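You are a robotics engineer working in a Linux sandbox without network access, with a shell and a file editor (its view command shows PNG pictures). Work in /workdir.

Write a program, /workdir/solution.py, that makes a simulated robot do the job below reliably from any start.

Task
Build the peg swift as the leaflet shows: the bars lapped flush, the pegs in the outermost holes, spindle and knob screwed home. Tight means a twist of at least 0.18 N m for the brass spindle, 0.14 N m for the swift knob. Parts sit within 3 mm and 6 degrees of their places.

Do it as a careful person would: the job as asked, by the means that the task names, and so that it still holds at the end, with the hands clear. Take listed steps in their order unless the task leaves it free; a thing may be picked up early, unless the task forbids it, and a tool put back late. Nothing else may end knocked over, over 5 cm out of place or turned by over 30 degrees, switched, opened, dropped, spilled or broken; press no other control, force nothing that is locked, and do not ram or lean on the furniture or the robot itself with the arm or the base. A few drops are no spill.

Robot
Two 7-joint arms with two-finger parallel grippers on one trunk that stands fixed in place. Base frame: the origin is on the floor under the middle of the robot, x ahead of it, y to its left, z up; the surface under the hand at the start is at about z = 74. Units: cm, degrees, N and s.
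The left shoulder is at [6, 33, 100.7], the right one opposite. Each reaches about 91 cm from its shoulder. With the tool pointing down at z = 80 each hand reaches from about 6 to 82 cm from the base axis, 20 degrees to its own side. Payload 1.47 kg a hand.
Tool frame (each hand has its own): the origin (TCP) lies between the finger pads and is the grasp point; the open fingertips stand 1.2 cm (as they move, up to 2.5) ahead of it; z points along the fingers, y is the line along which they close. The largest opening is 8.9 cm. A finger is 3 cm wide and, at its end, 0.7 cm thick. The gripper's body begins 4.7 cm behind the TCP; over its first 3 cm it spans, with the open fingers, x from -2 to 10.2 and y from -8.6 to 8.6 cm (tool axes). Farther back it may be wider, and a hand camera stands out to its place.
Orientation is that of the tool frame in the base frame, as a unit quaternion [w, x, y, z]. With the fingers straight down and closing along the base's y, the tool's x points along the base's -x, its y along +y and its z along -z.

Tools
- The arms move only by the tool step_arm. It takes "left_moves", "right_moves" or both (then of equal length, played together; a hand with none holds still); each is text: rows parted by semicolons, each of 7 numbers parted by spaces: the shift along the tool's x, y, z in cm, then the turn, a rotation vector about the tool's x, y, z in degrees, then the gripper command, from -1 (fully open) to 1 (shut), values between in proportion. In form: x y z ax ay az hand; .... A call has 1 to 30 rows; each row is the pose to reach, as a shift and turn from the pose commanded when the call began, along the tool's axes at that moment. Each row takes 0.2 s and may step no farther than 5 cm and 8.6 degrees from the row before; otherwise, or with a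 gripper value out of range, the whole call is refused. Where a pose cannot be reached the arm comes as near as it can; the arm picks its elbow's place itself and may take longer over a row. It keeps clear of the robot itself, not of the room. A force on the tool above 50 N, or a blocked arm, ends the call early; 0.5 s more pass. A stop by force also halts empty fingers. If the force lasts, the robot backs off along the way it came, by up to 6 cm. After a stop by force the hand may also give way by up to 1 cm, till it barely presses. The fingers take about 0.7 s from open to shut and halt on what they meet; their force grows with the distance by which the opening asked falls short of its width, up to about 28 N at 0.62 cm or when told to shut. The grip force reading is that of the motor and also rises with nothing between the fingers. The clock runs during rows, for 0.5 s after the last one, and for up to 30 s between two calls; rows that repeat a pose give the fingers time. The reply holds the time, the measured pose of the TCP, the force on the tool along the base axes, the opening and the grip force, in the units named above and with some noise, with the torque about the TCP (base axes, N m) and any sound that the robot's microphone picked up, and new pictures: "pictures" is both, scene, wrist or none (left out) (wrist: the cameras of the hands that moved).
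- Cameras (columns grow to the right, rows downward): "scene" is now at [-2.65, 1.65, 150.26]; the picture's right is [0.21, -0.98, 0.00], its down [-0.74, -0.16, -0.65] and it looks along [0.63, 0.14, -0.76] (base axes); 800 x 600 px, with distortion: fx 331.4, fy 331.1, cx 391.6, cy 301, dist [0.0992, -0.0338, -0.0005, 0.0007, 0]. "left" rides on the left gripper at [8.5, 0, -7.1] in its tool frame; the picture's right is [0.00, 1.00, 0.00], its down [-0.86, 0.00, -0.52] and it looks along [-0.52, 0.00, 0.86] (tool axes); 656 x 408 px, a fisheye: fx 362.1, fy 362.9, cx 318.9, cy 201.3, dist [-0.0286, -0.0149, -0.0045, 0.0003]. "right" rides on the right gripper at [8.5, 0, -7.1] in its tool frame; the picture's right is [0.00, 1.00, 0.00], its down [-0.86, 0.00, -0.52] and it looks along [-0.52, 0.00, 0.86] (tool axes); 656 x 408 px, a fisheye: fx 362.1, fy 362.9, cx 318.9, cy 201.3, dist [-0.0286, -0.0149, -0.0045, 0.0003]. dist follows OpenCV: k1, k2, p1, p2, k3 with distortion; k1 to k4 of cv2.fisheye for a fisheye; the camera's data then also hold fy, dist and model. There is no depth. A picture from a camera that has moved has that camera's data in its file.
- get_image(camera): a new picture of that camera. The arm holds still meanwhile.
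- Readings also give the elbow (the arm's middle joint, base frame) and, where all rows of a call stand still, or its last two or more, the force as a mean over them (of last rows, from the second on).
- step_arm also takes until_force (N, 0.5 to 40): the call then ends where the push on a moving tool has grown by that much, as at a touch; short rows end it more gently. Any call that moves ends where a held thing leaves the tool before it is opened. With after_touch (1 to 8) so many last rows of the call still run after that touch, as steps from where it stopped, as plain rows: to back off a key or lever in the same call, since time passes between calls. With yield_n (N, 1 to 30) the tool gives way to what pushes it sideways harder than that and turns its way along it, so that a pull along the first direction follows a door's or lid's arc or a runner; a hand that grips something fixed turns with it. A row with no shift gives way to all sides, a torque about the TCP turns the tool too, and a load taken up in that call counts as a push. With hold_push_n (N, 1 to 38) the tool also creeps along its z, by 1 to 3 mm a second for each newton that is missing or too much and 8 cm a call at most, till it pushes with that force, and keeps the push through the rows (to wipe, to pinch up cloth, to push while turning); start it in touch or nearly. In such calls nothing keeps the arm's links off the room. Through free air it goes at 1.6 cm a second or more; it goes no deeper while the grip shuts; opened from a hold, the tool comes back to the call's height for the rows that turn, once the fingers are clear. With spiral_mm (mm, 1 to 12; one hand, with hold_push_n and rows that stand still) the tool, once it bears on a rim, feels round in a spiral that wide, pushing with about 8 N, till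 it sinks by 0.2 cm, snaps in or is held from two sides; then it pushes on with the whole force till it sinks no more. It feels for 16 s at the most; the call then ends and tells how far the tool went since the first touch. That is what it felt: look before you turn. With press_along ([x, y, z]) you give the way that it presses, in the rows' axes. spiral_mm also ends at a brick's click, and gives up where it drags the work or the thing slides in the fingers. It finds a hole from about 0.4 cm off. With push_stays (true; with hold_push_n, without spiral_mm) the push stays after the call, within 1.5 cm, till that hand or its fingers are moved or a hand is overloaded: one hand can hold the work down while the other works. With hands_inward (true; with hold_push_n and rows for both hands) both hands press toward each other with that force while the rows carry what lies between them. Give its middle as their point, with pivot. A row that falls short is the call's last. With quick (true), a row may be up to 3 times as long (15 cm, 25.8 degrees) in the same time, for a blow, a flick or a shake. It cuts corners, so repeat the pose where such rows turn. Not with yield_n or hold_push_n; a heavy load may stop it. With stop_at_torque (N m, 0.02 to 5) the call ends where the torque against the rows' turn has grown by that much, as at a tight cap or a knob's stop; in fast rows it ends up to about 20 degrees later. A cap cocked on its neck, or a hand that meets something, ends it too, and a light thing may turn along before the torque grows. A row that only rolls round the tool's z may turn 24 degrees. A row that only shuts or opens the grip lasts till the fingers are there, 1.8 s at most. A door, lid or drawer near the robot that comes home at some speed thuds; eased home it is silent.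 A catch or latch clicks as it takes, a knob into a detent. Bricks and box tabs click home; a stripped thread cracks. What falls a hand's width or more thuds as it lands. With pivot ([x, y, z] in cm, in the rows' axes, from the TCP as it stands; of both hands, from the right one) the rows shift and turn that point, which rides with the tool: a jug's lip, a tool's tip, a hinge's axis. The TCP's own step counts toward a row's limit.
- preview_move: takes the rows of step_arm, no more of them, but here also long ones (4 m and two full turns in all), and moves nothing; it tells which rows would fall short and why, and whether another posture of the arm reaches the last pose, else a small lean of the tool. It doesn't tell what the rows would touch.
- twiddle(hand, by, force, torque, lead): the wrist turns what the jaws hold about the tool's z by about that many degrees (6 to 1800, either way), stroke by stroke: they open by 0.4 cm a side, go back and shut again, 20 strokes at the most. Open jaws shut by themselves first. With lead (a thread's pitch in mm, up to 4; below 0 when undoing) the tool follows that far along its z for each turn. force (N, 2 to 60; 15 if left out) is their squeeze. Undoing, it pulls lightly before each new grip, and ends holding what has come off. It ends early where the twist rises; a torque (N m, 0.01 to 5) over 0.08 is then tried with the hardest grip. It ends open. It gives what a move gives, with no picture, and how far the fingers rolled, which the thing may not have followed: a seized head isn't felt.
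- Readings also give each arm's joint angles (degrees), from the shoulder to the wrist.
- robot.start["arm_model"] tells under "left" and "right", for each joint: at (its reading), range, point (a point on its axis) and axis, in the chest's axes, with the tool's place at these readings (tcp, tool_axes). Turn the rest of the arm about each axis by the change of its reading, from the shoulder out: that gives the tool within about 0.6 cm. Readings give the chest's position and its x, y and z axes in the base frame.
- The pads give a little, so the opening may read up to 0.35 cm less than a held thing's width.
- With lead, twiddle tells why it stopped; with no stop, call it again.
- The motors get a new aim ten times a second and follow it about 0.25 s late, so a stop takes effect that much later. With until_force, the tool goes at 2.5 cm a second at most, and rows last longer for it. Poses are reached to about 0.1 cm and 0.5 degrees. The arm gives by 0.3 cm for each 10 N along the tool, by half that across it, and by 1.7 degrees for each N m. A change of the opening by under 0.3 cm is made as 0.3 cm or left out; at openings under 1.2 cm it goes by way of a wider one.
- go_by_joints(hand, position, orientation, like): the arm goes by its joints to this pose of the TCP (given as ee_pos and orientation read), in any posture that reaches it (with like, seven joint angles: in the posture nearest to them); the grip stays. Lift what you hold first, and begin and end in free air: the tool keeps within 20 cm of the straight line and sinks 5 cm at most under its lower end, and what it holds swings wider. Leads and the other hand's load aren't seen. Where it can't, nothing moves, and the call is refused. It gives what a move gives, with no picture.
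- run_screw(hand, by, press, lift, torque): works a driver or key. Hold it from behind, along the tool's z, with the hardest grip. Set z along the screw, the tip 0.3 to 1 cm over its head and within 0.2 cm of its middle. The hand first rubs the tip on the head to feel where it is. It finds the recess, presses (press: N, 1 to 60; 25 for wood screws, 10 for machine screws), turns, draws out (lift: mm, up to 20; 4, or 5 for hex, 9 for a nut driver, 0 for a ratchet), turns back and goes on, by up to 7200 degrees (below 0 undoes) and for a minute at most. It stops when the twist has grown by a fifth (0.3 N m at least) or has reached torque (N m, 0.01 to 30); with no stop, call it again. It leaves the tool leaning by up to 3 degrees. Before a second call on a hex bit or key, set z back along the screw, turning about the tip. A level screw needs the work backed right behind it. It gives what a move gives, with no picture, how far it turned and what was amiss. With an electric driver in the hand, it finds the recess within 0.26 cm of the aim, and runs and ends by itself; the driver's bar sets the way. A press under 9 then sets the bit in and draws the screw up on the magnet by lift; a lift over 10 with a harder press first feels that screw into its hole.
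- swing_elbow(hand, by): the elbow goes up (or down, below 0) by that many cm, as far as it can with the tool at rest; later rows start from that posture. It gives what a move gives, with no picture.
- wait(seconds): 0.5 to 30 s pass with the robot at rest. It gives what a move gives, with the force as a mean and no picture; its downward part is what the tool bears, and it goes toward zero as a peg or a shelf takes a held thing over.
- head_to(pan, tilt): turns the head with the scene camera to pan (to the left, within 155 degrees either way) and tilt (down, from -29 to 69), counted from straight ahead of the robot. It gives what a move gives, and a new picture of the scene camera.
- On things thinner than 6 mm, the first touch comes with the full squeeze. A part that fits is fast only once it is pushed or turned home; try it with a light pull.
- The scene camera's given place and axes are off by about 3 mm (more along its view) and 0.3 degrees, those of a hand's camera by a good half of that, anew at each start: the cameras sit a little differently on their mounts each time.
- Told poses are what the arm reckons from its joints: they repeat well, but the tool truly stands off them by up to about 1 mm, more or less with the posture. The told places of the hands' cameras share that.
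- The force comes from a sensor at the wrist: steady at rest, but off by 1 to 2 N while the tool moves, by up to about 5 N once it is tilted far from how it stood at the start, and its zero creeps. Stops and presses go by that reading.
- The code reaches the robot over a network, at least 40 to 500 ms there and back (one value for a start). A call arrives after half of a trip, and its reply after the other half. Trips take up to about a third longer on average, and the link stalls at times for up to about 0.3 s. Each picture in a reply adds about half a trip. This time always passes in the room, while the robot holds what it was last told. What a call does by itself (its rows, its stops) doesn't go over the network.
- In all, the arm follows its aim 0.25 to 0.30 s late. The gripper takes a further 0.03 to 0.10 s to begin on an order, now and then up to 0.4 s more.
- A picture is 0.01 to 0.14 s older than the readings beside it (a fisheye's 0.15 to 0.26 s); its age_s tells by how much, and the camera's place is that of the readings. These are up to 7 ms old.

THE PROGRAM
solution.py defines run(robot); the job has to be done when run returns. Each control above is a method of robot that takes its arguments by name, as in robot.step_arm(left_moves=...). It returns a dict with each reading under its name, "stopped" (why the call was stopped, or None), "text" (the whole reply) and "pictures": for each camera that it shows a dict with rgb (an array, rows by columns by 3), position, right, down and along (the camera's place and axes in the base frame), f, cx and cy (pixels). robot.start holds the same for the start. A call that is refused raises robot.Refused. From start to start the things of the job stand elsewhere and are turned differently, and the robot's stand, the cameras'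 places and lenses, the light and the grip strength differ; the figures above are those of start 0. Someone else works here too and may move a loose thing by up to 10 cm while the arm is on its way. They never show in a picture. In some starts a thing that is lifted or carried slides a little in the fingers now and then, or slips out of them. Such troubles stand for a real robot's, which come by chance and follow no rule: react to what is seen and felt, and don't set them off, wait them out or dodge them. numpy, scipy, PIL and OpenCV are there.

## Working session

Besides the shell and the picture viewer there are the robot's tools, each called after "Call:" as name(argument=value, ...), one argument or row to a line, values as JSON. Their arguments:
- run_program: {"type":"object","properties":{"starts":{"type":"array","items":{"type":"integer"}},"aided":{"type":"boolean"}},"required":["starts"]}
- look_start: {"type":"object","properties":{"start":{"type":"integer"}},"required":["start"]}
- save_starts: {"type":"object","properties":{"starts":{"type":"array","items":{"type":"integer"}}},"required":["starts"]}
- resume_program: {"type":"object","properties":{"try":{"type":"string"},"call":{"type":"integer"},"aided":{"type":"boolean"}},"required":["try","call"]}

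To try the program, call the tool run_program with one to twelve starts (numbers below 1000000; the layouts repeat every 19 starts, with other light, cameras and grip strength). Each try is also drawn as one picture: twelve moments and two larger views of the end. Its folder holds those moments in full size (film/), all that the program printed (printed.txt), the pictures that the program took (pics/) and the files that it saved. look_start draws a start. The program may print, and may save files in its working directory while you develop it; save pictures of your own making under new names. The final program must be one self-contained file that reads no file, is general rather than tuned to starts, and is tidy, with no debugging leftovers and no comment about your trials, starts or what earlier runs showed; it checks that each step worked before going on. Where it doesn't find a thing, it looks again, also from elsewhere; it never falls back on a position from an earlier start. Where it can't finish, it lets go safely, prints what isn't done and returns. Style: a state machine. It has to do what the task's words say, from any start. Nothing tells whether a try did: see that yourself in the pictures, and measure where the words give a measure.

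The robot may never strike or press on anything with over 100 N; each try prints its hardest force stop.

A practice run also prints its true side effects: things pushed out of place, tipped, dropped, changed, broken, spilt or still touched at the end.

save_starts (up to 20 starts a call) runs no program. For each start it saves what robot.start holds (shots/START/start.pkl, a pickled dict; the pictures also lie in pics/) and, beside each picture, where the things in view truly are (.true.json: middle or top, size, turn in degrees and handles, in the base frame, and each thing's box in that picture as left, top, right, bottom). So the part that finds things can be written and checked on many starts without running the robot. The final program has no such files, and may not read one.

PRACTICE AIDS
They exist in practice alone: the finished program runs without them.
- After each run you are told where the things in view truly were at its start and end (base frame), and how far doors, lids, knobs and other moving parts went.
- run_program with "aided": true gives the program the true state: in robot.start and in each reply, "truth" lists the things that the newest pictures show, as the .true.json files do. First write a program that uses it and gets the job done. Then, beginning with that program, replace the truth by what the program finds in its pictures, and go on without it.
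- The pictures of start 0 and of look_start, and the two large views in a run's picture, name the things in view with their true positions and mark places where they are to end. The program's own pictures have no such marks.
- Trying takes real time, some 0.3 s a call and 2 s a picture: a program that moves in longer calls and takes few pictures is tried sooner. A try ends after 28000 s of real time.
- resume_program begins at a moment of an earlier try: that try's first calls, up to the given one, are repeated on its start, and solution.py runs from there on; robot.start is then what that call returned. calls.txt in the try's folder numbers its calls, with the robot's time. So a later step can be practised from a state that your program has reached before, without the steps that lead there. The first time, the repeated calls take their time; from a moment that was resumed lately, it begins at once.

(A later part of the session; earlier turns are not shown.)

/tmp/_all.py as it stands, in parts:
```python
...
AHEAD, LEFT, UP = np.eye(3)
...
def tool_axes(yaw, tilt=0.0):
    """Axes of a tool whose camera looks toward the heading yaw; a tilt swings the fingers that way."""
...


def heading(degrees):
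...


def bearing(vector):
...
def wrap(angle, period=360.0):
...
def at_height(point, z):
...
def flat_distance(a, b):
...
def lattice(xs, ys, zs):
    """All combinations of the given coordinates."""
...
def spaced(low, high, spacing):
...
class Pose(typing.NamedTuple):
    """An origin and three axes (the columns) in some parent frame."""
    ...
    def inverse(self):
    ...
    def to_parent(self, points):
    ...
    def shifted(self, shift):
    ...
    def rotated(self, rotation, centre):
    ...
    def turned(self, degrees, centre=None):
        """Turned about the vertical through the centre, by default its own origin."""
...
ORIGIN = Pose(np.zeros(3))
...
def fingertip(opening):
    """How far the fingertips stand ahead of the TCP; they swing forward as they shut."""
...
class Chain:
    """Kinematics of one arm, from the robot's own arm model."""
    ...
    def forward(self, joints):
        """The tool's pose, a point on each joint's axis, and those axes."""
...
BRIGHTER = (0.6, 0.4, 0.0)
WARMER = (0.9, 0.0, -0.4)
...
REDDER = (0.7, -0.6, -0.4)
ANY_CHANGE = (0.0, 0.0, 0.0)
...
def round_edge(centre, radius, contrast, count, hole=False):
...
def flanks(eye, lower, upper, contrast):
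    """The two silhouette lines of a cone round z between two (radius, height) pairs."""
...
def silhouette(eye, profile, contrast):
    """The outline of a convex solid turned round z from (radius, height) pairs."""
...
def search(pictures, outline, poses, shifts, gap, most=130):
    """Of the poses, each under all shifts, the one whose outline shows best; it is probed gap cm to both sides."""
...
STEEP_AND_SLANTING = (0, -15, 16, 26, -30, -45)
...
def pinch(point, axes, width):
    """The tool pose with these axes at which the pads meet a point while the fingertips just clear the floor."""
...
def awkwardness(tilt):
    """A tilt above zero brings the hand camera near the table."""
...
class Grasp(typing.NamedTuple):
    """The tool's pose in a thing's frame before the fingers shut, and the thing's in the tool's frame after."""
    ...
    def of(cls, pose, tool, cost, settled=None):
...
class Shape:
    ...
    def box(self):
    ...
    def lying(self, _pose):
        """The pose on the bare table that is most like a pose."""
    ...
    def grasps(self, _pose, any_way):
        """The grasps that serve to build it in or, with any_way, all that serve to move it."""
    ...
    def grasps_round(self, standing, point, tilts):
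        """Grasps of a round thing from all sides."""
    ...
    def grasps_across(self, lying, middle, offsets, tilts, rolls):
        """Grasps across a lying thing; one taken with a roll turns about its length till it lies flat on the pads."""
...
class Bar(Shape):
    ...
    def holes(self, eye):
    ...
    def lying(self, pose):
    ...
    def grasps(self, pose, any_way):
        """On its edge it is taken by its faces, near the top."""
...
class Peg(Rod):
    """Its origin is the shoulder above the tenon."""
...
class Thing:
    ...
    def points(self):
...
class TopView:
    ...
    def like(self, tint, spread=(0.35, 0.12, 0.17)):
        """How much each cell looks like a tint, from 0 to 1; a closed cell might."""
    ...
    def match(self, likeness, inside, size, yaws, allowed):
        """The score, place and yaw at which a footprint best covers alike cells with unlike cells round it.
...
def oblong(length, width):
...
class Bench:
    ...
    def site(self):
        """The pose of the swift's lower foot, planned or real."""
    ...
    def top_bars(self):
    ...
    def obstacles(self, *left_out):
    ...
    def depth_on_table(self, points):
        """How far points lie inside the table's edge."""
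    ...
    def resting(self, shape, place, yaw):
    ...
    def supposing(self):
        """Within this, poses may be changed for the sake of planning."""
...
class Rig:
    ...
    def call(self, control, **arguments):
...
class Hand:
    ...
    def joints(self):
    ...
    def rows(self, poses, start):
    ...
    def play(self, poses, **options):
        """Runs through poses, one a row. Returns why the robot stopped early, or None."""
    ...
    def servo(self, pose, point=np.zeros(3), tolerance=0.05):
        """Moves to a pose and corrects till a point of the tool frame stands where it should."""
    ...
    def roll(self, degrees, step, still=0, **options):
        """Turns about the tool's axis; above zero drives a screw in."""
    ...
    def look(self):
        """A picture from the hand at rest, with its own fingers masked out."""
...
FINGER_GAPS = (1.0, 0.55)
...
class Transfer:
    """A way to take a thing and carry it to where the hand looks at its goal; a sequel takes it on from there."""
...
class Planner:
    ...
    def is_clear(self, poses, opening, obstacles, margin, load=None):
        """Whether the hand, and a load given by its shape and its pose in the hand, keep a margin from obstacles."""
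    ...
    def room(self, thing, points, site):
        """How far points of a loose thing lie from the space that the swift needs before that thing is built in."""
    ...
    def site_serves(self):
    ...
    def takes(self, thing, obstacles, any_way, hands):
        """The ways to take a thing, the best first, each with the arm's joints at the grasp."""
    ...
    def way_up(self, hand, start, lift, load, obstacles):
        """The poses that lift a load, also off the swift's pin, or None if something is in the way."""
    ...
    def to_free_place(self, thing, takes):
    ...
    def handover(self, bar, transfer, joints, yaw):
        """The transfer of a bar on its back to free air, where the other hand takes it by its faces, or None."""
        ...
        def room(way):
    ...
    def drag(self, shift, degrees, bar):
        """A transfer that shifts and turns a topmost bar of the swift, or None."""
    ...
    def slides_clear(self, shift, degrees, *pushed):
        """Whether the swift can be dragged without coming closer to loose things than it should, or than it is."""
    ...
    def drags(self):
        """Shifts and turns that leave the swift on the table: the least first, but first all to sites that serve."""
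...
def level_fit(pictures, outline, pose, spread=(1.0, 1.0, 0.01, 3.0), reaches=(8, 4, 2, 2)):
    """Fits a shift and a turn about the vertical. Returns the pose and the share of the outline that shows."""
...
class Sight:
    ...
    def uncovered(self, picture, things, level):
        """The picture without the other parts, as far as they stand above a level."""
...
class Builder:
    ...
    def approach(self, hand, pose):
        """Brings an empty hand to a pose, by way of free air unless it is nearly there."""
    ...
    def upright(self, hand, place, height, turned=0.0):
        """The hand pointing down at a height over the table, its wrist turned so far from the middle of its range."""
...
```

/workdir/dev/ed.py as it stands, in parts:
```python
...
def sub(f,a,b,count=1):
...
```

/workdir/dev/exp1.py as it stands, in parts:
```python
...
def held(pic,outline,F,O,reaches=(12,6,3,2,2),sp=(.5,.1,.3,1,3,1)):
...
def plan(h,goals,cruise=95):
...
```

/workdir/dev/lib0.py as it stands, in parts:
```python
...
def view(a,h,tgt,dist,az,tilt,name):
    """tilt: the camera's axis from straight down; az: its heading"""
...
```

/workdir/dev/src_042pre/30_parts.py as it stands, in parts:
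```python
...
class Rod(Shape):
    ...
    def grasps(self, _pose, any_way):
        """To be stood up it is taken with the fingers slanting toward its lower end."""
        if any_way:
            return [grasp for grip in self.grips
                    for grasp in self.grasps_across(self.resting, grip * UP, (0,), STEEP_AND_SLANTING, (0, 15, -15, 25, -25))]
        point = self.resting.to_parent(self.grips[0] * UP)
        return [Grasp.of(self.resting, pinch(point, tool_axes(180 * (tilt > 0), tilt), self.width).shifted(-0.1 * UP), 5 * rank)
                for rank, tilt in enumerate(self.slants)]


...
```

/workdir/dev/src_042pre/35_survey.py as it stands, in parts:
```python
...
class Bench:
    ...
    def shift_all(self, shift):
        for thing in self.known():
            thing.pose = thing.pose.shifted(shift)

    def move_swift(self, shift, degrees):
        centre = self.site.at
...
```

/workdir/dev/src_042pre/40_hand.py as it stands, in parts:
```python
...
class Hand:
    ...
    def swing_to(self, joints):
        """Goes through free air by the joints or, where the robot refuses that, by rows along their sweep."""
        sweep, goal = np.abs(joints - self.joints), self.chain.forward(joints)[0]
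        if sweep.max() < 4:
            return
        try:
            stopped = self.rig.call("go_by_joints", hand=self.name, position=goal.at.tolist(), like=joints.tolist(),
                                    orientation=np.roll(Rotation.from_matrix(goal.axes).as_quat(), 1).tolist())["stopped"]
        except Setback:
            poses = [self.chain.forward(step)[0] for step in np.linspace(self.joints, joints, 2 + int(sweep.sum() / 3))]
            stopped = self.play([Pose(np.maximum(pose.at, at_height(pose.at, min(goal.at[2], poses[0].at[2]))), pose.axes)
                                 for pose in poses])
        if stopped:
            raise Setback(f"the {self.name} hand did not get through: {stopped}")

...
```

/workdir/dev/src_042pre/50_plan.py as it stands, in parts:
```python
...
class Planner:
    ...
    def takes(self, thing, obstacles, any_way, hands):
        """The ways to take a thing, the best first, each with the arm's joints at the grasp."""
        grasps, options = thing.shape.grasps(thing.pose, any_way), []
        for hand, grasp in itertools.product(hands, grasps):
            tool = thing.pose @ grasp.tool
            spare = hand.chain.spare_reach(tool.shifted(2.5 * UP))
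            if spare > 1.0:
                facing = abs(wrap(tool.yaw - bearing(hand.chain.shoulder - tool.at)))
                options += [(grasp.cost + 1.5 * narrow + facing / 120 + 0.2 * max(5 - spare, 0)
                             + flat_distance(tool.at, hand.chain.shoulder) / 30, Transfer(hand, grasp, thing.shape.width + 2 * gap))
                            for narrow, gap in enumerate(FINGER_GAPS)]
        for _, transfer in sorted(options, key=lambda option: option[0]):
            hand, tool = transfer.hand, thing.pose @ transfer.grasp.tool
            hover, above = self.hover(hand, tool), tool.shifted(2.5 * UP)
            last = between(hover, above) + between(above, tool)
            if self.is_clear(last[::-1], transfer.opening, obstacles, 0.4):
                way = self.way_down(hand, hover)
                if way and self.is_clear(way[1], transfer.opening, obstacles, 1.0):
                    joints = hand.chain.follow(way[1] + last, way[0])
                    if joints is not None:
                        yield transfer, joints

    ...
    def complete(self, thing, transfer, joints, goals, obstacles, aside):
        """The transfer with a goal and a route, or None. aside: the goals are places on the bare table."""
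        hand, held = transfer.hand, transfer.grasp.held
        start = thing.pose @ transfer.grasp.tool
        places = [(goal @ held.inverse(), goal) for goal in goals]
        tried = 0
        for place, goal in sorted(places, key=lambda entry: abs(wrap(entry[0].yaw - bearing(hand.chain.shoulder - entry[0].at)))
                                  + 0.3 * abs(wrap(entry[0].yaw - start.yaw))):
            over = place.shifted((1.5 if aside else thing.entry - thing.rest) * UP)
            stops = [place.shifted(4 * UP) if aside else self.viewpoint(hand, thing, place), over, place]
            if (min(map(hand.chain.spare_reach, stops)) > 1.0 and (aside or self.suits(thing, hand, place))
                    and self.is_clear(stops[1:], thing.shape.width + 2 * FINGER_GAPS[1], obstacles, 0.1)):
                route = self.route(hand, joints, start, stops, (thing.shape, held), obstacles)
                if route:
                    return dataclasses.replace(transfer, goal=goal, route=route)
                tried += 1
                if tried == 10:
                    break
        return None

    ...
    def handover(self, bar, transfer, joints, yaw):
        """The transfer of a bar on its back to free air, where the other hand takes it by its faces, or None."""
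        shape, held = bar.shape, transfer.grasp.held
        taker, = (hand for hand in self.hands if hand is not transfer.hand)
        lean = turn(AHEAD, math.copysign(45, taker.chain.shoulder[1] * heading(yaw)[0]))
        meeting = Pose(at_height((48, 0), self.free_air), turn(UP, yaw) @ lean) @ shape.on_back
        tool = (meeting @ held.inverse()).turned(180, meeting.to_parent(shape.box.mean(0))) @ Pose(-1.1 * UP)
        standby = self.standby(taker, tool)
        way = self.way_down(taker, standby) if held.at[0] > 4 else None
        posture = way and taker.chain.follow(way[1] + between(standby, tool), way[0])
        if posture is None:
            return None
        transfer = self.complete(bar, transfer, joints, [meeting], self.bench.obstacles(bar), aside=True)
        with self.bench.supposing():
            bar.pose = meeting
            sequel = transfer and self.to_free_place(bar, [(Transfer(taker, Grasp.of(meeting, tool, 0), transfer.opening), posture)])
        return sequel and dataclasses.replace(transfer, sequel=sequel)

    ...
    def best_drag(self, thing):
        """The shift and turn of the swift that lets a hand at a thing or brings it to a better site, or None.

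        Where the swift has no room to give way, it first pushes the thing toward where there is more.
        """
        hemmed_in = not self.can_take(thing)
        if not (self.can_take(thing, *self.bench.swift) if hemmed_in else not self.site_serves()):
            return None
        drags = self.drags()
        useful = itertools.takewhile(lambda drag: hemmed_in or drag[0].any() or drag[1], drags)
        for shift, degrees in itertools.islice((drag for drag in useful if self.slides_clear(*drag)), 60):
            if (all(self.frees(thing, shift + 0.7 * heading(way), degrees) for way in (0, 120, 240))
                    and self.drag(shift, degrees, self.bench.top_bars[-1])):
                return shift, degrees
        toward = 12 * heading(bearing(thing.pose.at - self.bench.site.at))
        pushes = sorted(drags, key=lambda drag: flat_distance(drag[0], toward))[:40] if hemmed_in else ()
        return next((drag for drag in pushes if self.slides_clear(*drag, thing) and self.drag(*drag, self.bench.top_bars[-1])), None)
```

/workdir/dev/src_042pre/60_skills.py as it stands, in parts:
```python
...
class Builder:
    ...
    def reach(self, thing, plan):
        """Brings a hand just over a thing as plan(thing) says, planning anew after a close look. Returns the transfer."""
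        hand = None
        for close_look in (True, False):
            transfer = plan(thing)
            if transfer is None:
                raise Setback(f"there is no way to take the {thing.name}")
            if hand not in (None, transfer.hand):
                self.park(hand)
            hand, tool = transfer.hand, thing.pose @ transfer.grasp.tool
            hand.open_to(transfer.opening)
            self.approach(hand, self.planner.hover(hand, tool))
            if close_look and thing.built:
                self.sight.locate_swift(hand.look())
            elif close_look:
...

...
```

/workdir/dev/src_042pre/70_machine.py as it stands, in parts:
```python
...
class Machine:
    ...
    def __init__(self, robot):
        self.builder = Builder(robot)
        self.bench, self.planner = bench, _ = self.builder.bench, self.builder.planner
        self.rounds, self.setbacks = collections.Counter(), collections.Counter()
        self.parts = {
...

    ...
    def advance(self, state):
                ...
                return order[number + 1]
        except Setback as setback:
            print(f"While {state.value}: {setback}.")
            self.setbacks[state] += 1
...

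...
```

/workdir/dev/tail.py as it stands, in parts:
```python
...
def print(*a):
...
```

```bash
cd /workdir; cp -r dev/src dev/src_042pre; awk 'length>120 {print FILENAME":"FNR":"$0}' dev/src/*.py | sed 's/dev.src.//'; cat dev/ed.py; cat dev/tail.py
```

```text
30_parts.py:97:        return [Grasp.of(standing, pinch(point, tool_axes(0, tilt), self.width).turned(yaw, ORIGIN.at), awkwardness(tilt), standing.turned(yaw))
30_parts.py:106:            grasps.append(Grasp.of(lying, tool, awkwardness(tilt) + abs(roll) / 5 + abs(offset) / 8, lying.rotated(rolled, middle)))
30_parts.py:115:        self.length, self.width, self.top, self.bore, self.peg_holes, self.tint = length, width, top, bore, peg_holes, tint
30_parts.py:125:        rims = [round_edge((end * x, 0, self.box[face, 2]), 0.455, WARMER, 20, hole=True) for x in self.peg_holes for end in (1, -1)]
30_parts.py:131:        return np.concatenate([ends[np.abs(ends[:, 0, 0]) > self.width / 2 + 0.6], lap[lap[:, 1, 0] > 0.5], self.holes(eye)])
30_parts.py:141:        return [slopes, [pose @ self.on_back for pose in slopes], *([pose @ lie for pose in turns] for lie in self.on_edges)]
30_parts.py:152:        return self.grasps_across(lying.shifted(-floor * UP), middle + floor / 2 * lying.axes[2], (4.4, -4.4, 8, -8), self.tilts,
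30_parts.py:162:    """A round shape that lies on its side. grips are the heights on its axis at which it may be held, the best first."""
30_parts.py:174:                    for grasp in self.grasps_across(self.resting, grip * UP, (0,), STEEP_AND_SLANTING, (0, 15, -15, 25, -25))]
30_parts.py:176:        return [Grasp.of(self.resting, pinch(point, tool_axes(180 * (tilt > 0), tilt), self.width).shifted(-0.1 * UP), 5 * rank)
30_parts.py:191:        pin = np.concatenate([flanks(eye, (0.498, 1.8), (0.498, 4.2), ANY_CHANGE), flanks(eye, (0.39, 4.7), (0.39, 5.1), ANY_CHANGE)])
30_parts.py:227:        return np.concatenate([round_edge(ORIGIN.at, 1.52, ANY_CHANGE, 46), round_edge(ORIGIN.at, 0.38, BRIGHTER, 36, hole=True)])
30_parts.py:237:            slanting = [grasp._replace(cost=-2) for grasp in self.grasps_round(self.on_head, 1.3 * UP - 0.5 * AHEAD, (26,))]
30_parts.py:240:            slanting = [Grasp.of(self.on_side, pinch(self.on_side.to_parent(2.0 * UP), tool_axes(180, 26), self.width), -2)]
30_parts.py:257:        parts = [unhidden(eye, np.concatenate([silhouette(eye, piece, REDDER) for piece in self.pieces]), sum(self.pieces, []))]
35_survey.py:168:        return points[:, 2].min() < self.table_z + 0.8 or spatial.KDTree(self.obstacles(thing)).query(points)[0].min() < 1.2
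35_survey.py:171:        """Levels the pose of a stray that is nearly level; a part that rests aright on the table is no longer astray."""
35_survey.py:274:                score, place, yaw = view.match(view.like(Peg.tint, (0.45, 0.14, 0.14)), oblong(10.4, 2), 8, range(0, 180, 6), allowed)
40_hand.py:34:        self.chain = Chain(start["arm_model"][name], Pose(np.array(start["chest position"]), np.array(start["chest axes"]).T))
40_hand.py:135:                                    orientation=np.roll(Rotation.from_matrix(goal.axes).as_quat(), 1).tolist())["stopped"]
40_hand.py:138:            stopped = self.play([Pose(np.maximum(pose.at, at_height(pose.at, min(goal.at[2], poses[0].at[2]))), pose.axes)
50_plan.py:69:        return any(self.way_up(transfer.hand, thing.pose @ transfer.grasp.tool, 11.0, (thing.shape, transfer.grasp.held), obstacles)
50_plan.py:129:        return (self.bench.lower_foot.built and flat_distance(pose.at, self.bench.site.at) < 0.6 and pose.axes[2, 2] > 0.99
50_plan.py:172:                             + flat_distance(tool.at, hand.chain.shoulder) / 30, Transfer(hand, grasp, thing.shape.width + 2 * gap))
50_plan.py:214:        return place.shifted(ahead * heading(place.yaw) + math.copysign(aside, left @ (hand.chain.shoulder - place.at)) * left
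50_plan.py:223:        for place, goal in sorted(places, key=lambda entry: abs(wrap(entry[0].yaw - bearing(hand.chain.shoulder - entry[0].at)))
50_plan.py:261:            free = (gaps > 3.5) & (bench.depth_on_table(points).min(1) > roaming) & (self.room(thing, points, bench.site) > 2.5)
50_plan.py:285:            return next(filter(None, (self.handover(thing, *take, yaw) for take in takes for yaw in range(45, 360, 90))), None)
50_plan.py:320:            sequel = transfer and self.to_free_place(bar, [(Transfer(taker, Grasp.of(meeting, tool, 0), transfer.opening), posture)])
50_plan.py:340:            tool = Pose(top - heading(way), tool_axes(way + turned, tilt)) @ Pose(-1.5 * np.sign(tilt) * AHEAD - fingertip(0) * UP)
50_plan.py:356:            if (abs(tool.axes[2, 1]) < 0.05 and self.is_clear(route, transfer.opening, bench.obstacles(*bench.swift), 0.3)
50_plan.py:368:                gaps.append(others.query(np.concatenate([part.points for part in bench.swift]), distance_upper_bound=3)[0].min())
50_plan.py:385:                    options.append((np.linalg.norm(shift) + abs(degrees) / 10 + 30 * (not self.site_serves()), shift, degrees))
50_plan.py:404:        return next((drag for drag in pushes if self.slides_clear(*drag, thing) and self.drag(*drag, self.bench.top_bars[-1])), None)
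60_skills.py:30:    return level_fit([picture], outline, search([picture], outline, map(pose.turned, turns), lattice(steps, steps, (0,)), 0.25))
60_skills.py:102:            poses = [lie.shifted(at_height(guess.at, self.bench.table_z + level)) for lie in lies for level in spaced(0, 9, 1.2)]
60_skills.py:104:            views = [self.uncovered(picture, [thing], start.to_parent(shape.skin)[:, 2].max() + 1) for picture in pictures]
60_skills.py:221:        return Pose(at_height(place, self.bench.table_z + height), tool_axes(bearing(hand.chain.shoulder - place) + turned))
60_skills.py:267:        spot = spots[np.argmax(np.minimum(gaps, 2 * bench.depth_on_table(spots)).clip(max=14) - np.abs(spots[:, 1]) / 20)]
60_skills.py:285:        """Brings a hand just over a thing as plan(thing) says, planning anew after a close look. Returns the transfer."""
60_skills.py:500:            self.approach(hand, self.upright(hand, thing.pose.at, max(thing.points[:, 2].max() - self.bench.table_z + 4, 13), turned))
60_skills.py:545:            hand.servo(Pose(at_height(bench.site.at, bench.table_z + thread.grip_height), tool_axes(hand.pose.yaw)), tolerance=0.08)
60_skills.py:595:        moves = [hand.rows([hand.pose.shifted(by * UP)] * 4, hand.pose) for hand, by in zip(self.hands, (left_by, right_by))]
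70_machine.py:74:        return next((earlier for earlier in order[:number] if earlier in self.parts and not self.parts[earlier].built), state)
import glob
def sub(f,a,b,count=1):
    p=glob.glob('/workdir/dev/src/%s*'%f)[0] if f[0].isdigit() else f
    s=open(p).read(); assert s.count(a)==count,(p,a,s.count(a)); open(p,'w').write(s.replace(a,b))
def between_(f,a,z,b):
    """replace from marker a up to (not including) marker z"""
    p=glob.glob('/workdir/dev/src/%s*'%f)[0]; s=open(p).read(); assert s.count(a)==1,(a,s.count(a)); i=s.index(a); j=s.index(z,i+1) if z else len(s)
    open(p,'w').write(s[:i]+b+s[j:])


# ---- development only
import pickle as _pk, base64 as _b64, zlib as _zl, traceback as _tb, time as _tm, sys as _sys
np.set_printoptions(precision=2, suppress=True, linewidth=170)
_D = dict(log=[], n=0, pics=[], tag='', builder=None, fits=[], states={})
_vf = open('verbose.txt', 'w'); _print = print
def print(*a):
    t = ' '.join(map(str, a)); _vf.write(t + '\n'); _vf.flush()
    if not t.startswith(('   [', '==', 'Done')) or 'DROPPED' in t or 'leaflet shows' in t: _print(t[:130])
_oc = Rig.call
def _call(self, control, **kw):
    try: o = _oc(self, control, **kw)
    except Setback as e:
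        _D['log'].append((control, kw, {'refused': str(e)})); raise
    _D['n'] += 1
    _D['log'].append((control, kw, {k: v for k, v in o.items() if k != 'pictures'}))
    _D['last'] = o.get('pictures')
    if o.get('clock', 0) > _LIMIT: raise KeyboardInterrupt
    if o.get('sound'): print('   [%d] SOUND' % _D['n'], o['sound'])
    if o.get('stopped') and 'changed by as much' not in o['stopped'] and 'torque grew' not in o['stopped']: print('   [%d] STOP' % _D['n'], o['stopped'][:150])
    return o
Rig.call = _call
def _state(b):
    return dict(table_z=b.bench.table_z, edges=b.bench.table_edges, site=b.bench.planned_site and tuple(b.bench.planned_site),
                things=[(t.pose and tuple(t.pose), t.built) for t in b.bench.things], more=[(t.last_pose and tuple(t.last_pose), t.astray) for t in b.bench.things], rack_yaw=b.bench.rack_yaw, offset=b.sight.scene_offset.copy(),
                mounts=[h.mount for h in b.hands], asked=[h.asked_opening for h in b.hands],
                load=b.load and (b.bench.things.index(b.load.thing), tuple(b.load.held)))
def _keep(name, pic, hand=None):
    P = dict(_D['last'][name]); P['rgb'] = cv2.imencode('.jpg', np.asarray(P['rgb'])[..., ::-1], [cv2.IMWRITE_JPEG_QUALITY, 96, cv2.IMWRITE_JPEG_SAMPLING_FACTOR, cv2.IMWRITE_JPEG_SAMPLING_FACTOR_444])[1].tobytes()
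    pic.number = _D['n']
    _D['pics'].append(dict(n=_D['n'], name=name, data=P, who=_sys._getframe(2).f_code.co_name, tag=_D['tag'], state=_state(_D['builder']),
                           tool=hand and tuple(hand.pose), opening=hand and hand.opening, mount=hand and hand.mount))
_ol = Hand.look
def _look(self):
    p = _ol(self); _keep(self.name, p, self); return p
Hand.look = _look
_os = Sight.scene
def _scene(self, *a):
    p = _os(self, *a); _keep('scene', p); return p
Sight.scene = _scene
def _note(pics, outline, pose, who, extra=''):
    sh = fit(pics, outline, lambda v: pose.shifted(v), (1e-3,) * 3, (2,))[1]
    for pic in pics:
        uv = pic.project(placed(outline, pose, pic.camera.at)[:, 0])
        _D['fits'].append(dict(n=pic.number, who=who, uv=uv.astype(np.float32), ok=pic.shows(uv), share=sh, pose=tuple(pose)))
    print('   [%d] fit %s share %.2f' % (pic.number, who, sh), '->', pose.at, '%.1f' % pose.yaw, extra)
_olf = level_fit
def level_fit(pictures, outline, pose, *a):
    r = _olf(pictures, outline, pose, *a); f = _sys._getframe(1)
    while f.f_code.co_name == 'find_near': f = f.f_back
    if f.f_code.co_name != 'locate_stack': _note(pictures, outline, r[0], f.f_code.co_name)
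    return r
_olb = Sight.locate_stack
def _lb(self, picture, bars):
    r = _olb(self, picture, bars); _note([self.uncovered(picture, bars, bars[-1].points[:, 2].max() + .3)], stacked(bars), r, 'bars'); return r
Sight.locate_stack = _lb
_oih = Sight.in_hand
def _ih(picture, tool, shape, held):
    r = _oih(picture, tool, shape, held); _note([picture], shape.outline, tool @ r, 'in_hand', 'moved %s %s' % (r.at - held.at, rotvec(r.axes @ held.axes.T))); return r
Sight.in_hand = staticmethod(_ih)
_off = free_fit
def free_fit(pictures, outline, frame, *a):
    r = _off(pictures, outline, frame, *a)
    if _sys._getframe(1).f_code.co_name != 'refit': _note(pictures, outline, frame @ r[0], 'STRAY', 'up %s' % (frame @ r[0]).axes[2])
    return r
_ocarry = Builder.carry
def _carry(self):
    load = self.load; rng = _D['rng']; key = load.thing.name.split()[-1]
    if _D['drops'] < _DROPS and _D.setdefault('dropped', []).count(load.thing.name) < 1 and rng.random() < _ODDS.get(key, 0):
        _D['drops'] += 1; _D['dropped'].append(load.thing.name); k = min(len(load.route), rng.integers(3, len(load.route) + 4))
        load.hand.move(load.hand.pose.shifted(2.5 * UP), step=0.6); poses = load.route[2:k]
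        if poses[:-3]: load.hand.follow(poses[:-3])
        poses = between(load.hand.pose, poses[-3:][0]) + poses[-3:][1:] + poses[-1:] * 3
        name = load.hand.name + '_moves'; rows = load.hand.rows(poses, load.hand.pose)[name].split(';')
        rows[-4:] = [r.rsplit(' ', 1)[0] + ' %.3f' % (1 - 2 * (load.hand.opening + .35) / 8.9) for r in rows[-4:]]
        self.rig.call('step_arm', **{name: ';'.join(rows)}); load.hand.open_to(0)
        print('   [%d] DROPPED %s at %s row %d of %d' % (_D['n'], load.thing.name, load.pose.at, k, len(load.route)))
        self.check_grip(); raise Setback('not dropped')
    _ocarry(self)
Builder.carry = _carry
def _wrap(cls, name, show):
    o = getattr(cls, name)
    def f(self, *a, **k):
        r = o(self, *a, **k); t = show(self, r, *a)
        if t: print('   [%d] %s %s' % (_D['n'], name, t))
        return r
    setattr(cls, name, f)
_wrap(Hand, 'feel', lambda s, r, *a: '%s %s tcp %s' % (s.name, r, s.pose.at) + (' load z %.2f' % (_D['builder'].load.pose.at[2] - _D['builder'].bench.table_z) if _D['builder'].load else ''))
_wrap(Builder, 'grip', lambda s, r, *a: '%s %s at %s yaw %.0f z %s open %.2f held %s goal %s' % (a[0].name, r.hand.name, a[0].pose.at, r.hand.pose.yaw, r.hand.pose.axes[:, 2], r.hand.opening, r.grasp.held.at, r.goal and (r.goal.at, r.goal.axes[2])))
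_wrap(Builder, 'draw_out', lambda s, r, *a: r and 'DROPPED no: drew out %s from %s tcp %s %s' % (a[0].name, a[0].pose.at, s.left.pose.at, s.right.pose.at))
_wrap(Planner, 'best_drag', lambda s, r, *a: r and str(r))
_wrap(Builder, 'stroke', lambda s, r, *a: r and 'TWIST %.3f push %d grip %.1f' % (r, a[2].push, a[0].reading('grasp_force')))
_wrap(Builder, 'touch_table', lambda s, r: '%.2f' % s.bench.table_z)
_wrap(Builder, 'lift_both', lambda s, r, *a: 'by %.2f %.2f L z %.2f %s R %s short %.2f' % (*a, s.left.pose.at[2], s.left.reading('mean force'), s.right.reading('mean force'), s.shortfall()))
_wrap(Sight, 'is_seated', lambda s, r, *a: '%s %s rise %.2f' % (a[1].name, r, _D['fits'][-1]['pose'][0][2] - a[1].pose.at[2]))
_wrap(Hand, 'roll', lambda s, r, *a: a[0] > 0 and '%.0f M %.2f j7 %.0f z %.2f' % (a[0], s.reading('moment')[2], s.joints[6], s.pose.at[2] - _D['builder'].bench.table_z))
_wrap(Hand, 'wiggle', lambda s, r, *a: '%.2f short %.2f F %s' % (a[0], _D['builder'].shortfall(), s.reading('contact_force')))
_wrap(Builder, 'survey', lambda s, r: 't %.0f cpu %.0f missing %s' % (s.rig.readings['clock'], _tm.process_time(), [t.name for t in s.bench.missing()]))
_osv = Builder.survey
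def _survey(self):
    self.park(*self.hands)
    if _sys._getframe(1).f_code.co_name == 'advance':
        st = _sys._getframe(1).f_locals['state']; _D['tag'] = st.name
        _D['states'][_D['n']] = (st.name, _state(self)); print('== %s at call %d' % (st.name, _D['n']))
        if st.name == _STOP: raise KeyboardInterrupt
        m = _sys._getframe(1).f_locals['self']; thing = m.parts.get(st)
        if _UPSET and thing and isinstance(thing.shape, Bar) and st.name not in _D.setdefault('upset', []) and st.name.endswith(_UPSET):
            _D['upset'].append(st.name); _osv(self); mode = ('edge', 'back')[_D['rng'].integers(2)]; orel = Bar.releases
            if not self.bench.swift: self.bench.planned_site = self.planner.choose_site()
            if mode == 'edge': Bar.releases = lambda s, pose, held: [pose @ ORIGIN.rotated(turn(AHEAD, -90 * round(held.axes[2, 1])), round(held.axes[2, 1]) * s.width / 2 * LEFT)]
            thing.pose, thing.astray = thing.pose @ thing.shape.on_back, True
            try: print('   [%d] DROPPED upset %s %s %s' % (_D['n'], thing.name, mode, self.put_aside(thing)))
            finally: Bar.releases = orel
    _osv(self)
Builder.survey = _survey
def run(robot):
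    m = Machine(robot); b = _D['builder'] = m.builder; first = State.CALIBRATE
    if _RESUME:
        _, _D['n'], name, s = min(_pk.loads(_zl.decompress(_b64.b64decode(_RESUME))), key=lambda e: abs(e[0] - robot.start['clock'])); first = State[name]
        b.bench.table_z, b.bench.table_edges, b.sight.scene_offset = s['table_z'], s['edges'], s['offset']
        b.bench.planned_site = s['site'] and Pose(*s['site'])
        for t, (p, built) in zip(b.bench.things, s['things']): t.pose, t.built = p and Pose(*p), built
        for t, (p, a) in zip(b.bench.things, s.get('more', ())): t.last_pose, t.astray = p and Pose(*p), a
        b.bench.rack_yaw = s.get('rack_yaw', b.bench.rack.pose and b.bench.rack.pose.yaw)
        for h, mo, a in zip(b.hands, s['mounts'], s['asked']): h.mount, h.asked_opening = mo, a
    _D['drops'] = 0; _D['rng'] = np.random.default_rng(int(abs(robot.start['left_ee_pos'][0] * 100 + robot.start['right_ee_pos'][2] * 1e4)) + _SEED)
    n0 = _D['n']; Machine.MOST_SETBACKS = _SETBACKS
    try: m.run(first)
    except KeyboardInterrupt: print('stopped on purpose')
    except Exception: _tb.print_exc(file=_sys.stdout)
    finally:
        _pk.dump((n0, _D['log']), open('log.pkl', 'wb')); _pk.dump({k: _D[k] for k in ('pics', 'fits', 'states')}, open('dev.pkl', 'wb'))
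    robot.head_to(pan=8, tilt=48)
```

```bash
cd /workdir; cat > /tmp/tidy.py <<'E'
exec(open('/workdir/dev/ed.py').read())
sub('30','''        return [Grasp.of(standing, pinch(point, tool_axes(0, tilt), self.width).turned(yaw, ORIGIN.at), awkwardness(tilt), standing.turned(yaw))
                for yaw in range(0, 360, 20) for tilt in tilts]''','''        tools = {tilt: pinch(point, tool_axes(0, tilt), self.width) for tilt in tilts}
        return [Grasp.of(standing, tools[tilt].turned(yaw, ORIGIN.at), awkwardness(tilt), standing.turned(yaw))
                for yaw in range(0, 360, 20) for tilt in tilts]''')
sub('30','''            grasps.append(Grasp.of(lying, tool, awkwardness(tilt) + abs(roll) / 5 + abs(offset) / 8, lying.rotated(rolled, middle)))''',
'''            cost = awkwardness(tilt) + abs(roll) / 5 + abs(offset) / 8
            grasps.append(Grasp.of(lying, tool, cost, lying.rotated(rolled, middle)))''')
sub('30','''        self.length, self.width, self.top, self.bore, self.peg_holes, self.tint = length, width, top, bore, peg_holes, tint''',
'''        self.length, self.width, self.top = length, width, top
        self.bore, self.peg_holes, self.tint = bore, peg_holes, tint''')
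sub('30','''        rims = [round_edge((end * x, 0, self.box[face, 2]), 0.455, WARMER, 20, hole=True) for x in self.peg_holes for end in (1, -1)]''',
'''        rims = [round_edge((end * x, 0, self.box[face, 2]), 0.455, WARMER, 20, hole=True)
                for x in self.peg_holes for end in (1, -1)]''')
sub('30','''        return np.concatenate([ends[np.abs(ends[:, 0, 0]) > self.width / 2 + 0.6], lap[lap[:, 1, 0] > 0.5], self.holes(eye)])''',
'''        beside_lap, lengthwise = np.abs(ends[:, 0, 0]) > self.width / 2 + 0.6, lap[:, 1, 0] > 0.5
        return np.concatenate([ends[beside_lap], lap[lengthwise], self.holes(eye)])''')
sub('30','''        return [slopes, [pose @ self.on_back for pose in slopes], *([pose @ lie for pose in turns] for lie in self.on_edges)]''',
'''        on_edges = [[pose @ lie for pose in turns] for lie in self.on_edges]
        return [slopes, [pose @ self.on_back for pose in slopes], *on_edges]''')
sub('30','''        return self.grasps_across(lying.shifted(-floor * UP), middle + floor / 2 * lying.axes[2], (4.4, -4.4, 8, -8), self.tilts,
                                  (0, 8, -8, 15, -15))''','''        return self.grasps_across(lying.shifted(-floor * UP), middle + floor / 2 * lying.axes[2],
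                                  (4.4, -4.4, 8, -8), self.tilts, (0, 8, -8, 15, -15))''')
sub('30','''    """A round shape that lies on its side. grips are the heights on its axis at which it may be held, the best first."""''',
'''    """A round shape that lies on its side.

    grips are the heights on its axis at which it may be held and slants the tilts of the tool that serve to stand
    it up, each with the best first.
    """''')
sub('30','''        if any_way:
            return [grasp for grip in self.grips
                    for grasp in self.grasps_across(self.resting, grip * UP, (0,), STEEP_AND_SLANTING, (0, 15, -15, 25, -25))]
        point = self.resting.to_parent(self.grips[0] * UP)
        return [Grasp.of(self.resting, pinch(point, tool_axes(180 * (tilt > 0), tilt), self.width).shifted(-0.1 * UP), 5 * rank)
                for rank, tilt in enumerate(self.slants)]''','''        if any_way:
            rolls = (0, 15, -15, 25, -25)
            return [grasp for grip in self.grips
                    for grasp in self.grasps_across(self.resting, grip * UP, (0,), STEEP_AND_SLANTING, rolls)]
        point = self.resting.to_parent(self.grips[0] * UP)
        tools = [pinch(point, tool_axes(180 * (tilt > 0), tilt), self.width) for tilt in self.slants]
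        return [Grasp.of(self.resting, tool.shifted(-0.1 * UP), 5 * rank) for rank, tool in enumerate(tools)]''')
sub('30','''        pin = np.concatenate([flanks(eye, (0.498, 1.8), (0.498, 4.2), ANY_CHANGE), flanks(eye, (0.39, 4.7), (0.39, 5.1), ANY_CHANGE)])
        unhidden = (pin[:, 0, 2] - 1.5) * math.hypot(eye[0], eye[1]) > 1.6 * (pin[:, 0, 2] - eye[2])
        parts = [pin[unhidden], flanks''','''        pin = np.concatenate([flanks(eye, (0.498, 1.8), (0.498, 4.2), ANY_CHANGE),
                              flanks(eye, (0.39, 4.7), (0.39, 5.1), ANY_CHANGE)])
        in_sight = (pin[:, 0, 2] - 1.5) * math.hypot(eye[0], eye[1]) > 1.6 * (pin[:, 0, 2] - eye[2])
        parts = [pin[in_sight], flanks''')
sub('30','''        return np.concatenate([round_edge(ORIGIN.at, 1.52, ANY_CHANGE, 46), round_edge(ORIGIN.at, 0.38, BRIGHTER, 36, hole=True)])''',
'''        return np.concatenate([round_edge(ORIGIN.at, 1.52, ANY_CHANGE, 46),
                               round_edge(ORIGIN.at, 0.38, BRIGHTER, 36, hole=True)])''')
sub('30','''            slanting = [grasp._replace(cost=-2) for grasp in self.grasps_round(self.on_head, 1.3 * UP - 0.5 * AHEAD, (26,))]''',
'''            slanting = [grasp._replace(cost=-2)
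                        for grasp in self.grasps_round(self.on_head, 1.3 * UP - 0.5 * AHEAD, (26,))]''')
sub('30','''            slanting = [Grasp.of(self.on_side, pinch(self.on_side.to_parent(2.0 * UP), tool_axes(180, 26), self.width), -2)]''',
'''            tool = pinch(self.on_side.to_parent(2.0 * UP), tool_axes(180, 26), self.width)
            slanting = [Grasp.of(self.on_side, tool, -2)]''')
sub('30','''        parts = [unhidden(eye, np.concatenate([silhouette(eye, piece, REDDER) for piece in self.pieces]), sum(self.pieces, []))]
        return np.concatenate(parts + [round_edge(8.92 * UP, 0.6, ANY_CHANGE, 30)] * bool(eye[2] > 12))''',
'''        sides = np.concatenate([silhouette(eye, piece, REDDER) for piece in self.pieces])
        top = [round_edge(8.92 * UP, 0.6, ANY_CHANGE, 30)] if eye[2] > 12 else []
        return np.concatenate([unhidden(eye, sides, sum(self.pieces, [])), *top])''')
sub('35','''        return points[:, 2].min() < self.table_z + 0.8 or spatial.KDTree(self.obstacles(thing)).query(points)[0].min() < 1.2''',
'''        return (points[:, 2].min() < self.table_z + 0.8
                or spatial.KDTree(self.obstacles(thing)).query(points)[0].min() < 1.2)''')
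sub('35','''"""Levels the pose of a stray that is nearly level; a part that rests aright on the table is no longer astray."""''',
'''"""Levels the pose of a stray that is nearly level; one that rests aright on the table is no longer astray."""''')
sub('35','''                score, place, yaw = view.match(view.like(Peg.tint, (0.45, 0.14, 0.14)), oblong(10.4, 2), 8, range(0, 180, 6), allowed)''',
'''                wood = view.like(Peg.tint, (0.45, 0.14, 0.14))
                score, place, yaw = view.match(wood, oblong(10.4, 2), 8, range(0, 180, 6), allowed)''')
sub('40','''        self.chain = Chain(start["arm_model"][name], Pose(np.array(start["chest position"]), np.array(start["chest axes"]).T))''',
'''        chest = Pose(np.array(start["chest position"]), np.array(start["chest axes"]).T)
        self.chain = Chain(start["arm_model"][name], chest)''')
sub('40','''        try:
            stopped = self.rig.call("go_by_joints", hand=self.name, position=goal.at.tolist(), like=joints.tolist(),
                                    orientation=np.roll(Rotation.from_matrix(goal.axes).as_quat(), 1).tolist())["stopped"]
        except Setback:
            poses = [self.chain.forward(step)[0] for step in np.linspace(self.joints, joints, 2 + int(sweep.sum() / 3))]
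            stopped = self.play([Pose(np.maximum(pose.at, at_height(pose.at, min(goal.at[2], poses[0].at[2]))), pose.axes)
                                 for pose in poses])''','''        orientation = np.roll(Rotation.from_matrix(goal.axes).as_quat(), 1)
        try:
            stopped = self.rig.call("go_by_joints", hand=self.name, position=goal.at.tolist(),
                                    orientation=orientation.tolist(), like=joints.tolist())["stopped"]
        except Setback:
            poses = [self.chain.forward(step)[0] for step in np.linspace(self.joints, joints, 2 + int(sweep.sum() / 3))]
            lowest = min(goal.at[2], poses[0].at[2])
            stopped = self.play([Pose(at_height(pose.at, max(pose.at[2], lowest)), pose.axes) for pose in poses])''')
sub('50','''        return any(self.way_up(transfer.hand, thing.pose @ transfer.grasp.tool, 11.0, (thing.shape, transfer.grasp.held), obstacles)
                   for transfer, _ in itertools.islice(self.takes(thing, obstacles, True, self.hands), 8))''',
'''        return any(self.way_up(take.hand, thing.pose @ take.grasp.tool, 11.0, (thing.shape, take.grasp.held), obstacles)
                   for take, _ in itertools.islice(self.takes(thing, obstacles, True, self.hands), 8))''')
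sub('50','''        pose = thing.pose
        return (self.bench.lower_foot.built and flat_distance(pose.at, self.bench.site.at) < 0.6 and pose.axes[2, 2] > 0.99
                and thing.seat - 0.4 < pose.at[2] - self.bench.table_z < thing.rest + 0.35)''','''        bench, pose = self.bench, thing.pose
        return (bench.lower_foot.built and flat_distance(pose.at, bench.site.at) < 0.6 and pose.axes[2, 2] > 0.99
                and thing.seat - 0.4 < pose.at[2] - bench.table_z < thing.rest + 0.35)''')
sub('50','''                options += [(grasp.cost + 1.5 * narrow + facing / 120 + 0.2 * max(5 - spare, 0)
                             + flat_distance(tool.at, hand.chain.shoulder) / 30, Transfer(hand, grasp, thing.shape.width + 2 * gap))
                            for narrow, gap in enumerate(FINGER_GAPS)]''','''                strain = facing / 120 + 0.2 * max(5 - spare, 0) + flat_distance(tool.at, hand.chain.shoulder) / 30
                options += [(grasp.cost + 1.5 * narrow + strain, Transfer(hand, grasp, thing.shape.width + 2 * gap))
                            for narrow, gap in enumerate(FINGER_GAPS)]''')
sub('50','''        return place.shifted(ahead * heading(place.yaw) + math.copysign(aside, left @ (hand.chain.shoulder - place.at)) * left
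                             + (thing.entry - thing.rest + up) * UP)''','''        aside = math.copysign(aside, left @ (hand.chain.shoulder - place.at))
        return place.shifted(ahead * heading(place.yaw) + aside * left + (thing.entry - thing.rest + up) * UP)''')
sub('50','''        places = [(goal @ held.inverse(), goal) for goal in goals]
        tried = 0
        for place, goal in sorted(places, key=lambda entry: abs(wrap(entry[0].yaw - bearing(hand.chain.shoulder - entry[0].at)))
                                  + 0.3 * abs(wrap(entry[0].yaw - start.yaw))):
''','''
        def twisting(goal):
            tool = goal @ held.inverse()
            return abs(wrap(tool.yaw - bearing(hand.chain.shoulder - tool.at))) + 0.3 * abs(wrap(tool.yaw - start.yaw))

        tried = 0
        for goal in sorted(goals, key=twisting):
            place = goal @ held.inverse()
''')
sub('50','''            free = (gaps > 3.5) & (bench.depth_on_table(points).min(1) > roaming) & (self.room(thing, points, bench.site) > 2.5)''',
'''            on_table = bench.depth_on_table(points).min(1) > roaming
            free = on_table & (gaps > 3.5) & (self.room(thing, points, bench.site) > 2.5)''')
sub('50','''            return next(filter(None, (self.handover(thing, *take, yaw) for take in takes for yaw in range(45, 360, 90))), None)''',
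'''            handovers = (self.handover(thing, *take, yaw) for take in takes for yaw in range(45, 360, 90))
            return next(filter(None, handovers), None)''')
sub('50','''        with self.bench.supposing():
            bar.pose = meeting
            sequel = transfer and self.to_free_place(bar, [(Transfer(taker, Grasp.of(meeting, tool, 0), transfer.opening), posture)])''',
'''        if transfer is None:
            return None
        take = Transfer(taker, Grasp.of(meeting, tool, 0), transfer.opening)
        with self.bench.supposing():
            bar.pose = meeting
            sequel = self.to_free_place(bar, [(take, posture)])''')
sub('50','''            tool = Pose(top - heading(way), tool_axes(way + turned, tilt)) @ Pose(-1.5 * np.sign(tilt) * AHEAD - fingertip(0) * UP)''',
'''            lowest_corner = 1.5 * np.sign(tilt) * AHEAD + fingertip(0) * UP
            tool = Pose(top - heading(way), tool_axes(way + turned, tilt)) @ Pose(-lowest_corner)''')
sub('50','''            if (abs(tool.axes[2, 1]) < 0.05 and self.is_clear(route, transfer.opening, bench.obstacles(*bench.swift), 0.3)
''','''            if (abs(tool.axes[2, 1]) < 0.05
                    and self.is_clear(route, transfer.opening, bench.obstacles(*bench.swift), 0.3)
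''')
sub('50','''                gaps.append(others.query(np.concatenate([part.points for part in bench.swift]), distance_upper_bound=3)[0].min())''',
'''                points = np.concatenate([part.points for part in bench.swift])
            gaps.append(others.query(points, distance_upper_bound=3)[0].min())''')
sub('50','''                    options.append((np.linalg.norm(shift) + abs(degrees) / 10 + 30 * (not self.site_serves()), shift, degrees))''',
'''                    cost = np.linalg.norm(shift) + abs(degrees) / 10 + 30 * (not self.site_serves())
                    options.append((cost, shift, degrees))''')
sub('50','''        drags = self.drags()
''','''        drags, bar = self.drags(), self.bench.top_bars[-1]
''')
sub('50','''                    and self.drag(shift, degrees, self.bench.top_bars[-1])):''','''                    and self.drag(shift, degrees, bar)):''')
sub('50','''self.slides_clear(*drag, thing) and self.drag(*drag, self.bench.top_bars[-1])), None)''','''self.slides_clear(*drag, thing) and self.drag(*drag, bar)), None)''')
sub('60','''    return level_fit([picture], outline, search([picture], outline, map(pose.turned, turns), lattice(steps, steps, (0,)), 0.25))''',
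'''    start = search([picture], outline, map(pose.turned, turns), lattice(steps, steps, (0,)), 0.25)
    return level_fit([picture], outline, start)''')
sub('60','''            poses = [lie.shifted(at_height(guess.at, self.bench.table_z + level)) for lie in lies for level in spaced(0, 9, 1.2)]''',
'''            poses = [lie.shifted(at_height(guess.at, z)) for lie in lies for z in self.bench.table_z + spaced(0, 9, 1.2)]''')
sub('60','''            poses = [lie.shifted(at_height(guess.at, z)) for lie in lies for z in self.bench.table_z + spaced(0, 9, 1.2)]''',
'''            poses = [lie.shifted(at_height(guess.at, self.bench.table_z + level))
                     for lie in lies for level in spaced(0, 9, 1.2)]''')
sub('60','''            views = [self.uncovered(picture, [thing], start.to_parent(shape.skin)[:, 2].max() + 1) for picture in pictures]''',
'''            top = start.to_parent(shape.skin)[:, 2].max()
            views = [self.uncovered(picture, [thing], top + 1) for picture in pictures]''')
sub('60','''        return Pose(at_height(place, self.bench.table_z + height), tool_axes(bearing(hand.chain.shoulder - place) + turned))''',
'''        yaw = bearing(hand.chain.shoulder - place) + turned
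        return Pose(at_height(place, self.bench.table_z + height), tool_axes(yaw))''')
sub('60','''        spot = spots[np.argmax(np.minimum(gaps, 2 * bench.depth_on_table(spots)).clip(max=14) - np.abs(spots[:, 1]) / 20)]''',
'''        room = np.minimum(gaps, 2 * bench.depth_on_table(spots)).clip(max=14)
        spot = spots[np.argmax(room - np.abs(spots[:, 1]) / 20)]''')
sub('60','''"""Brings a hand just over a thing as plan(thing) says, planning anew after a close look. Returns the transfer."""''',
'''"""Brings a hand just over a thing as plan(thing) says, asked anew after a close look. Returns the transfer."""''')
sub('60','''            self.approach(hand, self.upright(hand, thing.pose.at, max(thing.points[:, 2].max() - self.bench.table_z + 4, 13), turned))''',
'''            height = max(thing.points[:, 2].max() - self.bench.table_z + 4, 13)
            self.approach(hand, self.upright(hand, thing.pose.at, height, turned))''')
sub('60','''            hand.servo(Pose(at_height(bench.site.at, bench.table_z + thread.grip_height), tool_axes(hand.pose.yaw)), tolerance=0.08)''',
'''            place = at_height(bench.site.at, bench.table_z + thread.grip_height)
            hand.servo(Pose(place, tool_axes(hand.pose.yaw)), tolerance=0.08)''')
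sub('60','''        moves = [hand.rows([hand.pose.shifted(by * UP)] * 4, hand.pose) for hand, by in zip(self.hands, (left_by, right_by))]''',
'''        moves = [hand.rows([hand.pose.shifted(by * UP)] * 4, hand.pose)
                 for hand, by in zip(self.hands, (left_by, right_by))]''')
sub('70','''        return next((earlier for earlier in order[:number] if earlier in self.parts and not self.parts[earlier].built), state)''',
'''        undone = (earlier for earlier in order[:number] if earlier in self.parts and not self.parts[earlier].built)
        return next(undone, state)''')
sub('70','''        except Setback as setback:
            print(f"While {state.value}: {setback}.")''','''        except Exception as setback:  # whatever it is, the hands must not be left in the work
            print(f"While {state.value}: {setback}.")''')
sub('70','''        self.bench, self.planner = bench, _ = self.builder.bench, self.builder.planner
''','''        self.bench = bench = self.builder.bench
        self.planner = self.builder.planner
''')
E
python /tmp/tidy.py && awk 'length>120 {print FILENAME":"FNR":"$0}' dev/src/*.py; python dev/build.py final; cat dev/t_plan.py | head -40
```

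```text
2489 lines
exec(open('/workdir/dev/env.py').read())
B=pickle.load(open('/workdir/dev/benches.pkl','rb'))
def mk(i):
    b=Bench(74.0); b.table_edges=B[i][1]
    for t,p in zip(b.things,B[i][0]): t.pose=Pose(*p)
    rig=Rig(types.SimpleNamespace(start=startof(i))); return b,Planner(b,[Hand(rig,'left'),Hand(rig,'right')])
def tilt(p): return math.degrees(math.acos(min(1,-p.axes[2,2])))
def desc(th,t):
    g=th.pose@t.grasp.tool; e=t.goal@t.grasp.held.inverse()
    return '%s:%s y%.0f t%.0f o%.1f>(%.0f,%.0f) y%.0f n%d'%(th.name,t.hand.name[0],wrap(g.yaw),tilt(g),t.opening-th.shape.width,*t.goal.at[:2],wrap(e.yaw),len(t.route))
def plot(im,b,col):
    f=lambda p:np.stack([(90-p[...,1])*3.6,(112-p[...,0])*3.6],-1)
    for t in b.known(): cv2.polylines(im,[cv2.convexHull(f(t.points).astype(np.int32))],True,col,1)
    for e in b.table_edges[:0]: pass
    return f
def sim(i,perturb=None,verbose=True):
    b,P=mk(i); t0=time.time(); log=[]; im=np.full((290,600,3),255,np.uint8); ok=True; slow=0
    if perturb: perturb(b)
    f=plot(im,b,(170,170,170))
    im[::2,::2][np.abs(b.depth_on_table(np.stack(np.meshgrid(112-np.arange(0,290,2)/3.6,90-np.arange(0,600,2)/3.6,indexing='ij'),-1)))<.3]=0
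    def shift(th):
        t=P.aside(th)
        if t is None: return False
        log.append('  SHIFT '+desc(th,t)); th.pose=t.goal; return True
    for th in b.parts+b.pegs:
        for k in range(12):
            t1=time.time()
            if not b.lower_foot.built: b.planned_site=P.choose_site()
            way=P.in_the_way(b.site,0.0 if b.lower_foot.built else 1.0)
            if any(shift(w) for w in way+P.out_of_reach()): slow=max(slow,time.time()-t1); continue
            if way:
                log.append('STUCK '+str([w.name for w in way])); ok=False; break
            if th is b.lower_foot: plot(im,b,(0,0,255))
            if th in b.pegs:
                d=min((h-PEGGING_BEARING+30)%360-30 for h in b.free_holes()); b.turn_rotor(-d)
                for th2 in sorted([p for p in b.pegs if not p.built],key=lambda p:flat_distance(p.pose.at,P.hands[1].chain.shoulder)):
                    t=P.to_swift(th2)
                    if t: th.pose,th2.pose=th2.pose,th.pose; break
            else: t=P.to_swift(th)
            slow=max(slow,time.time()-t1)
```

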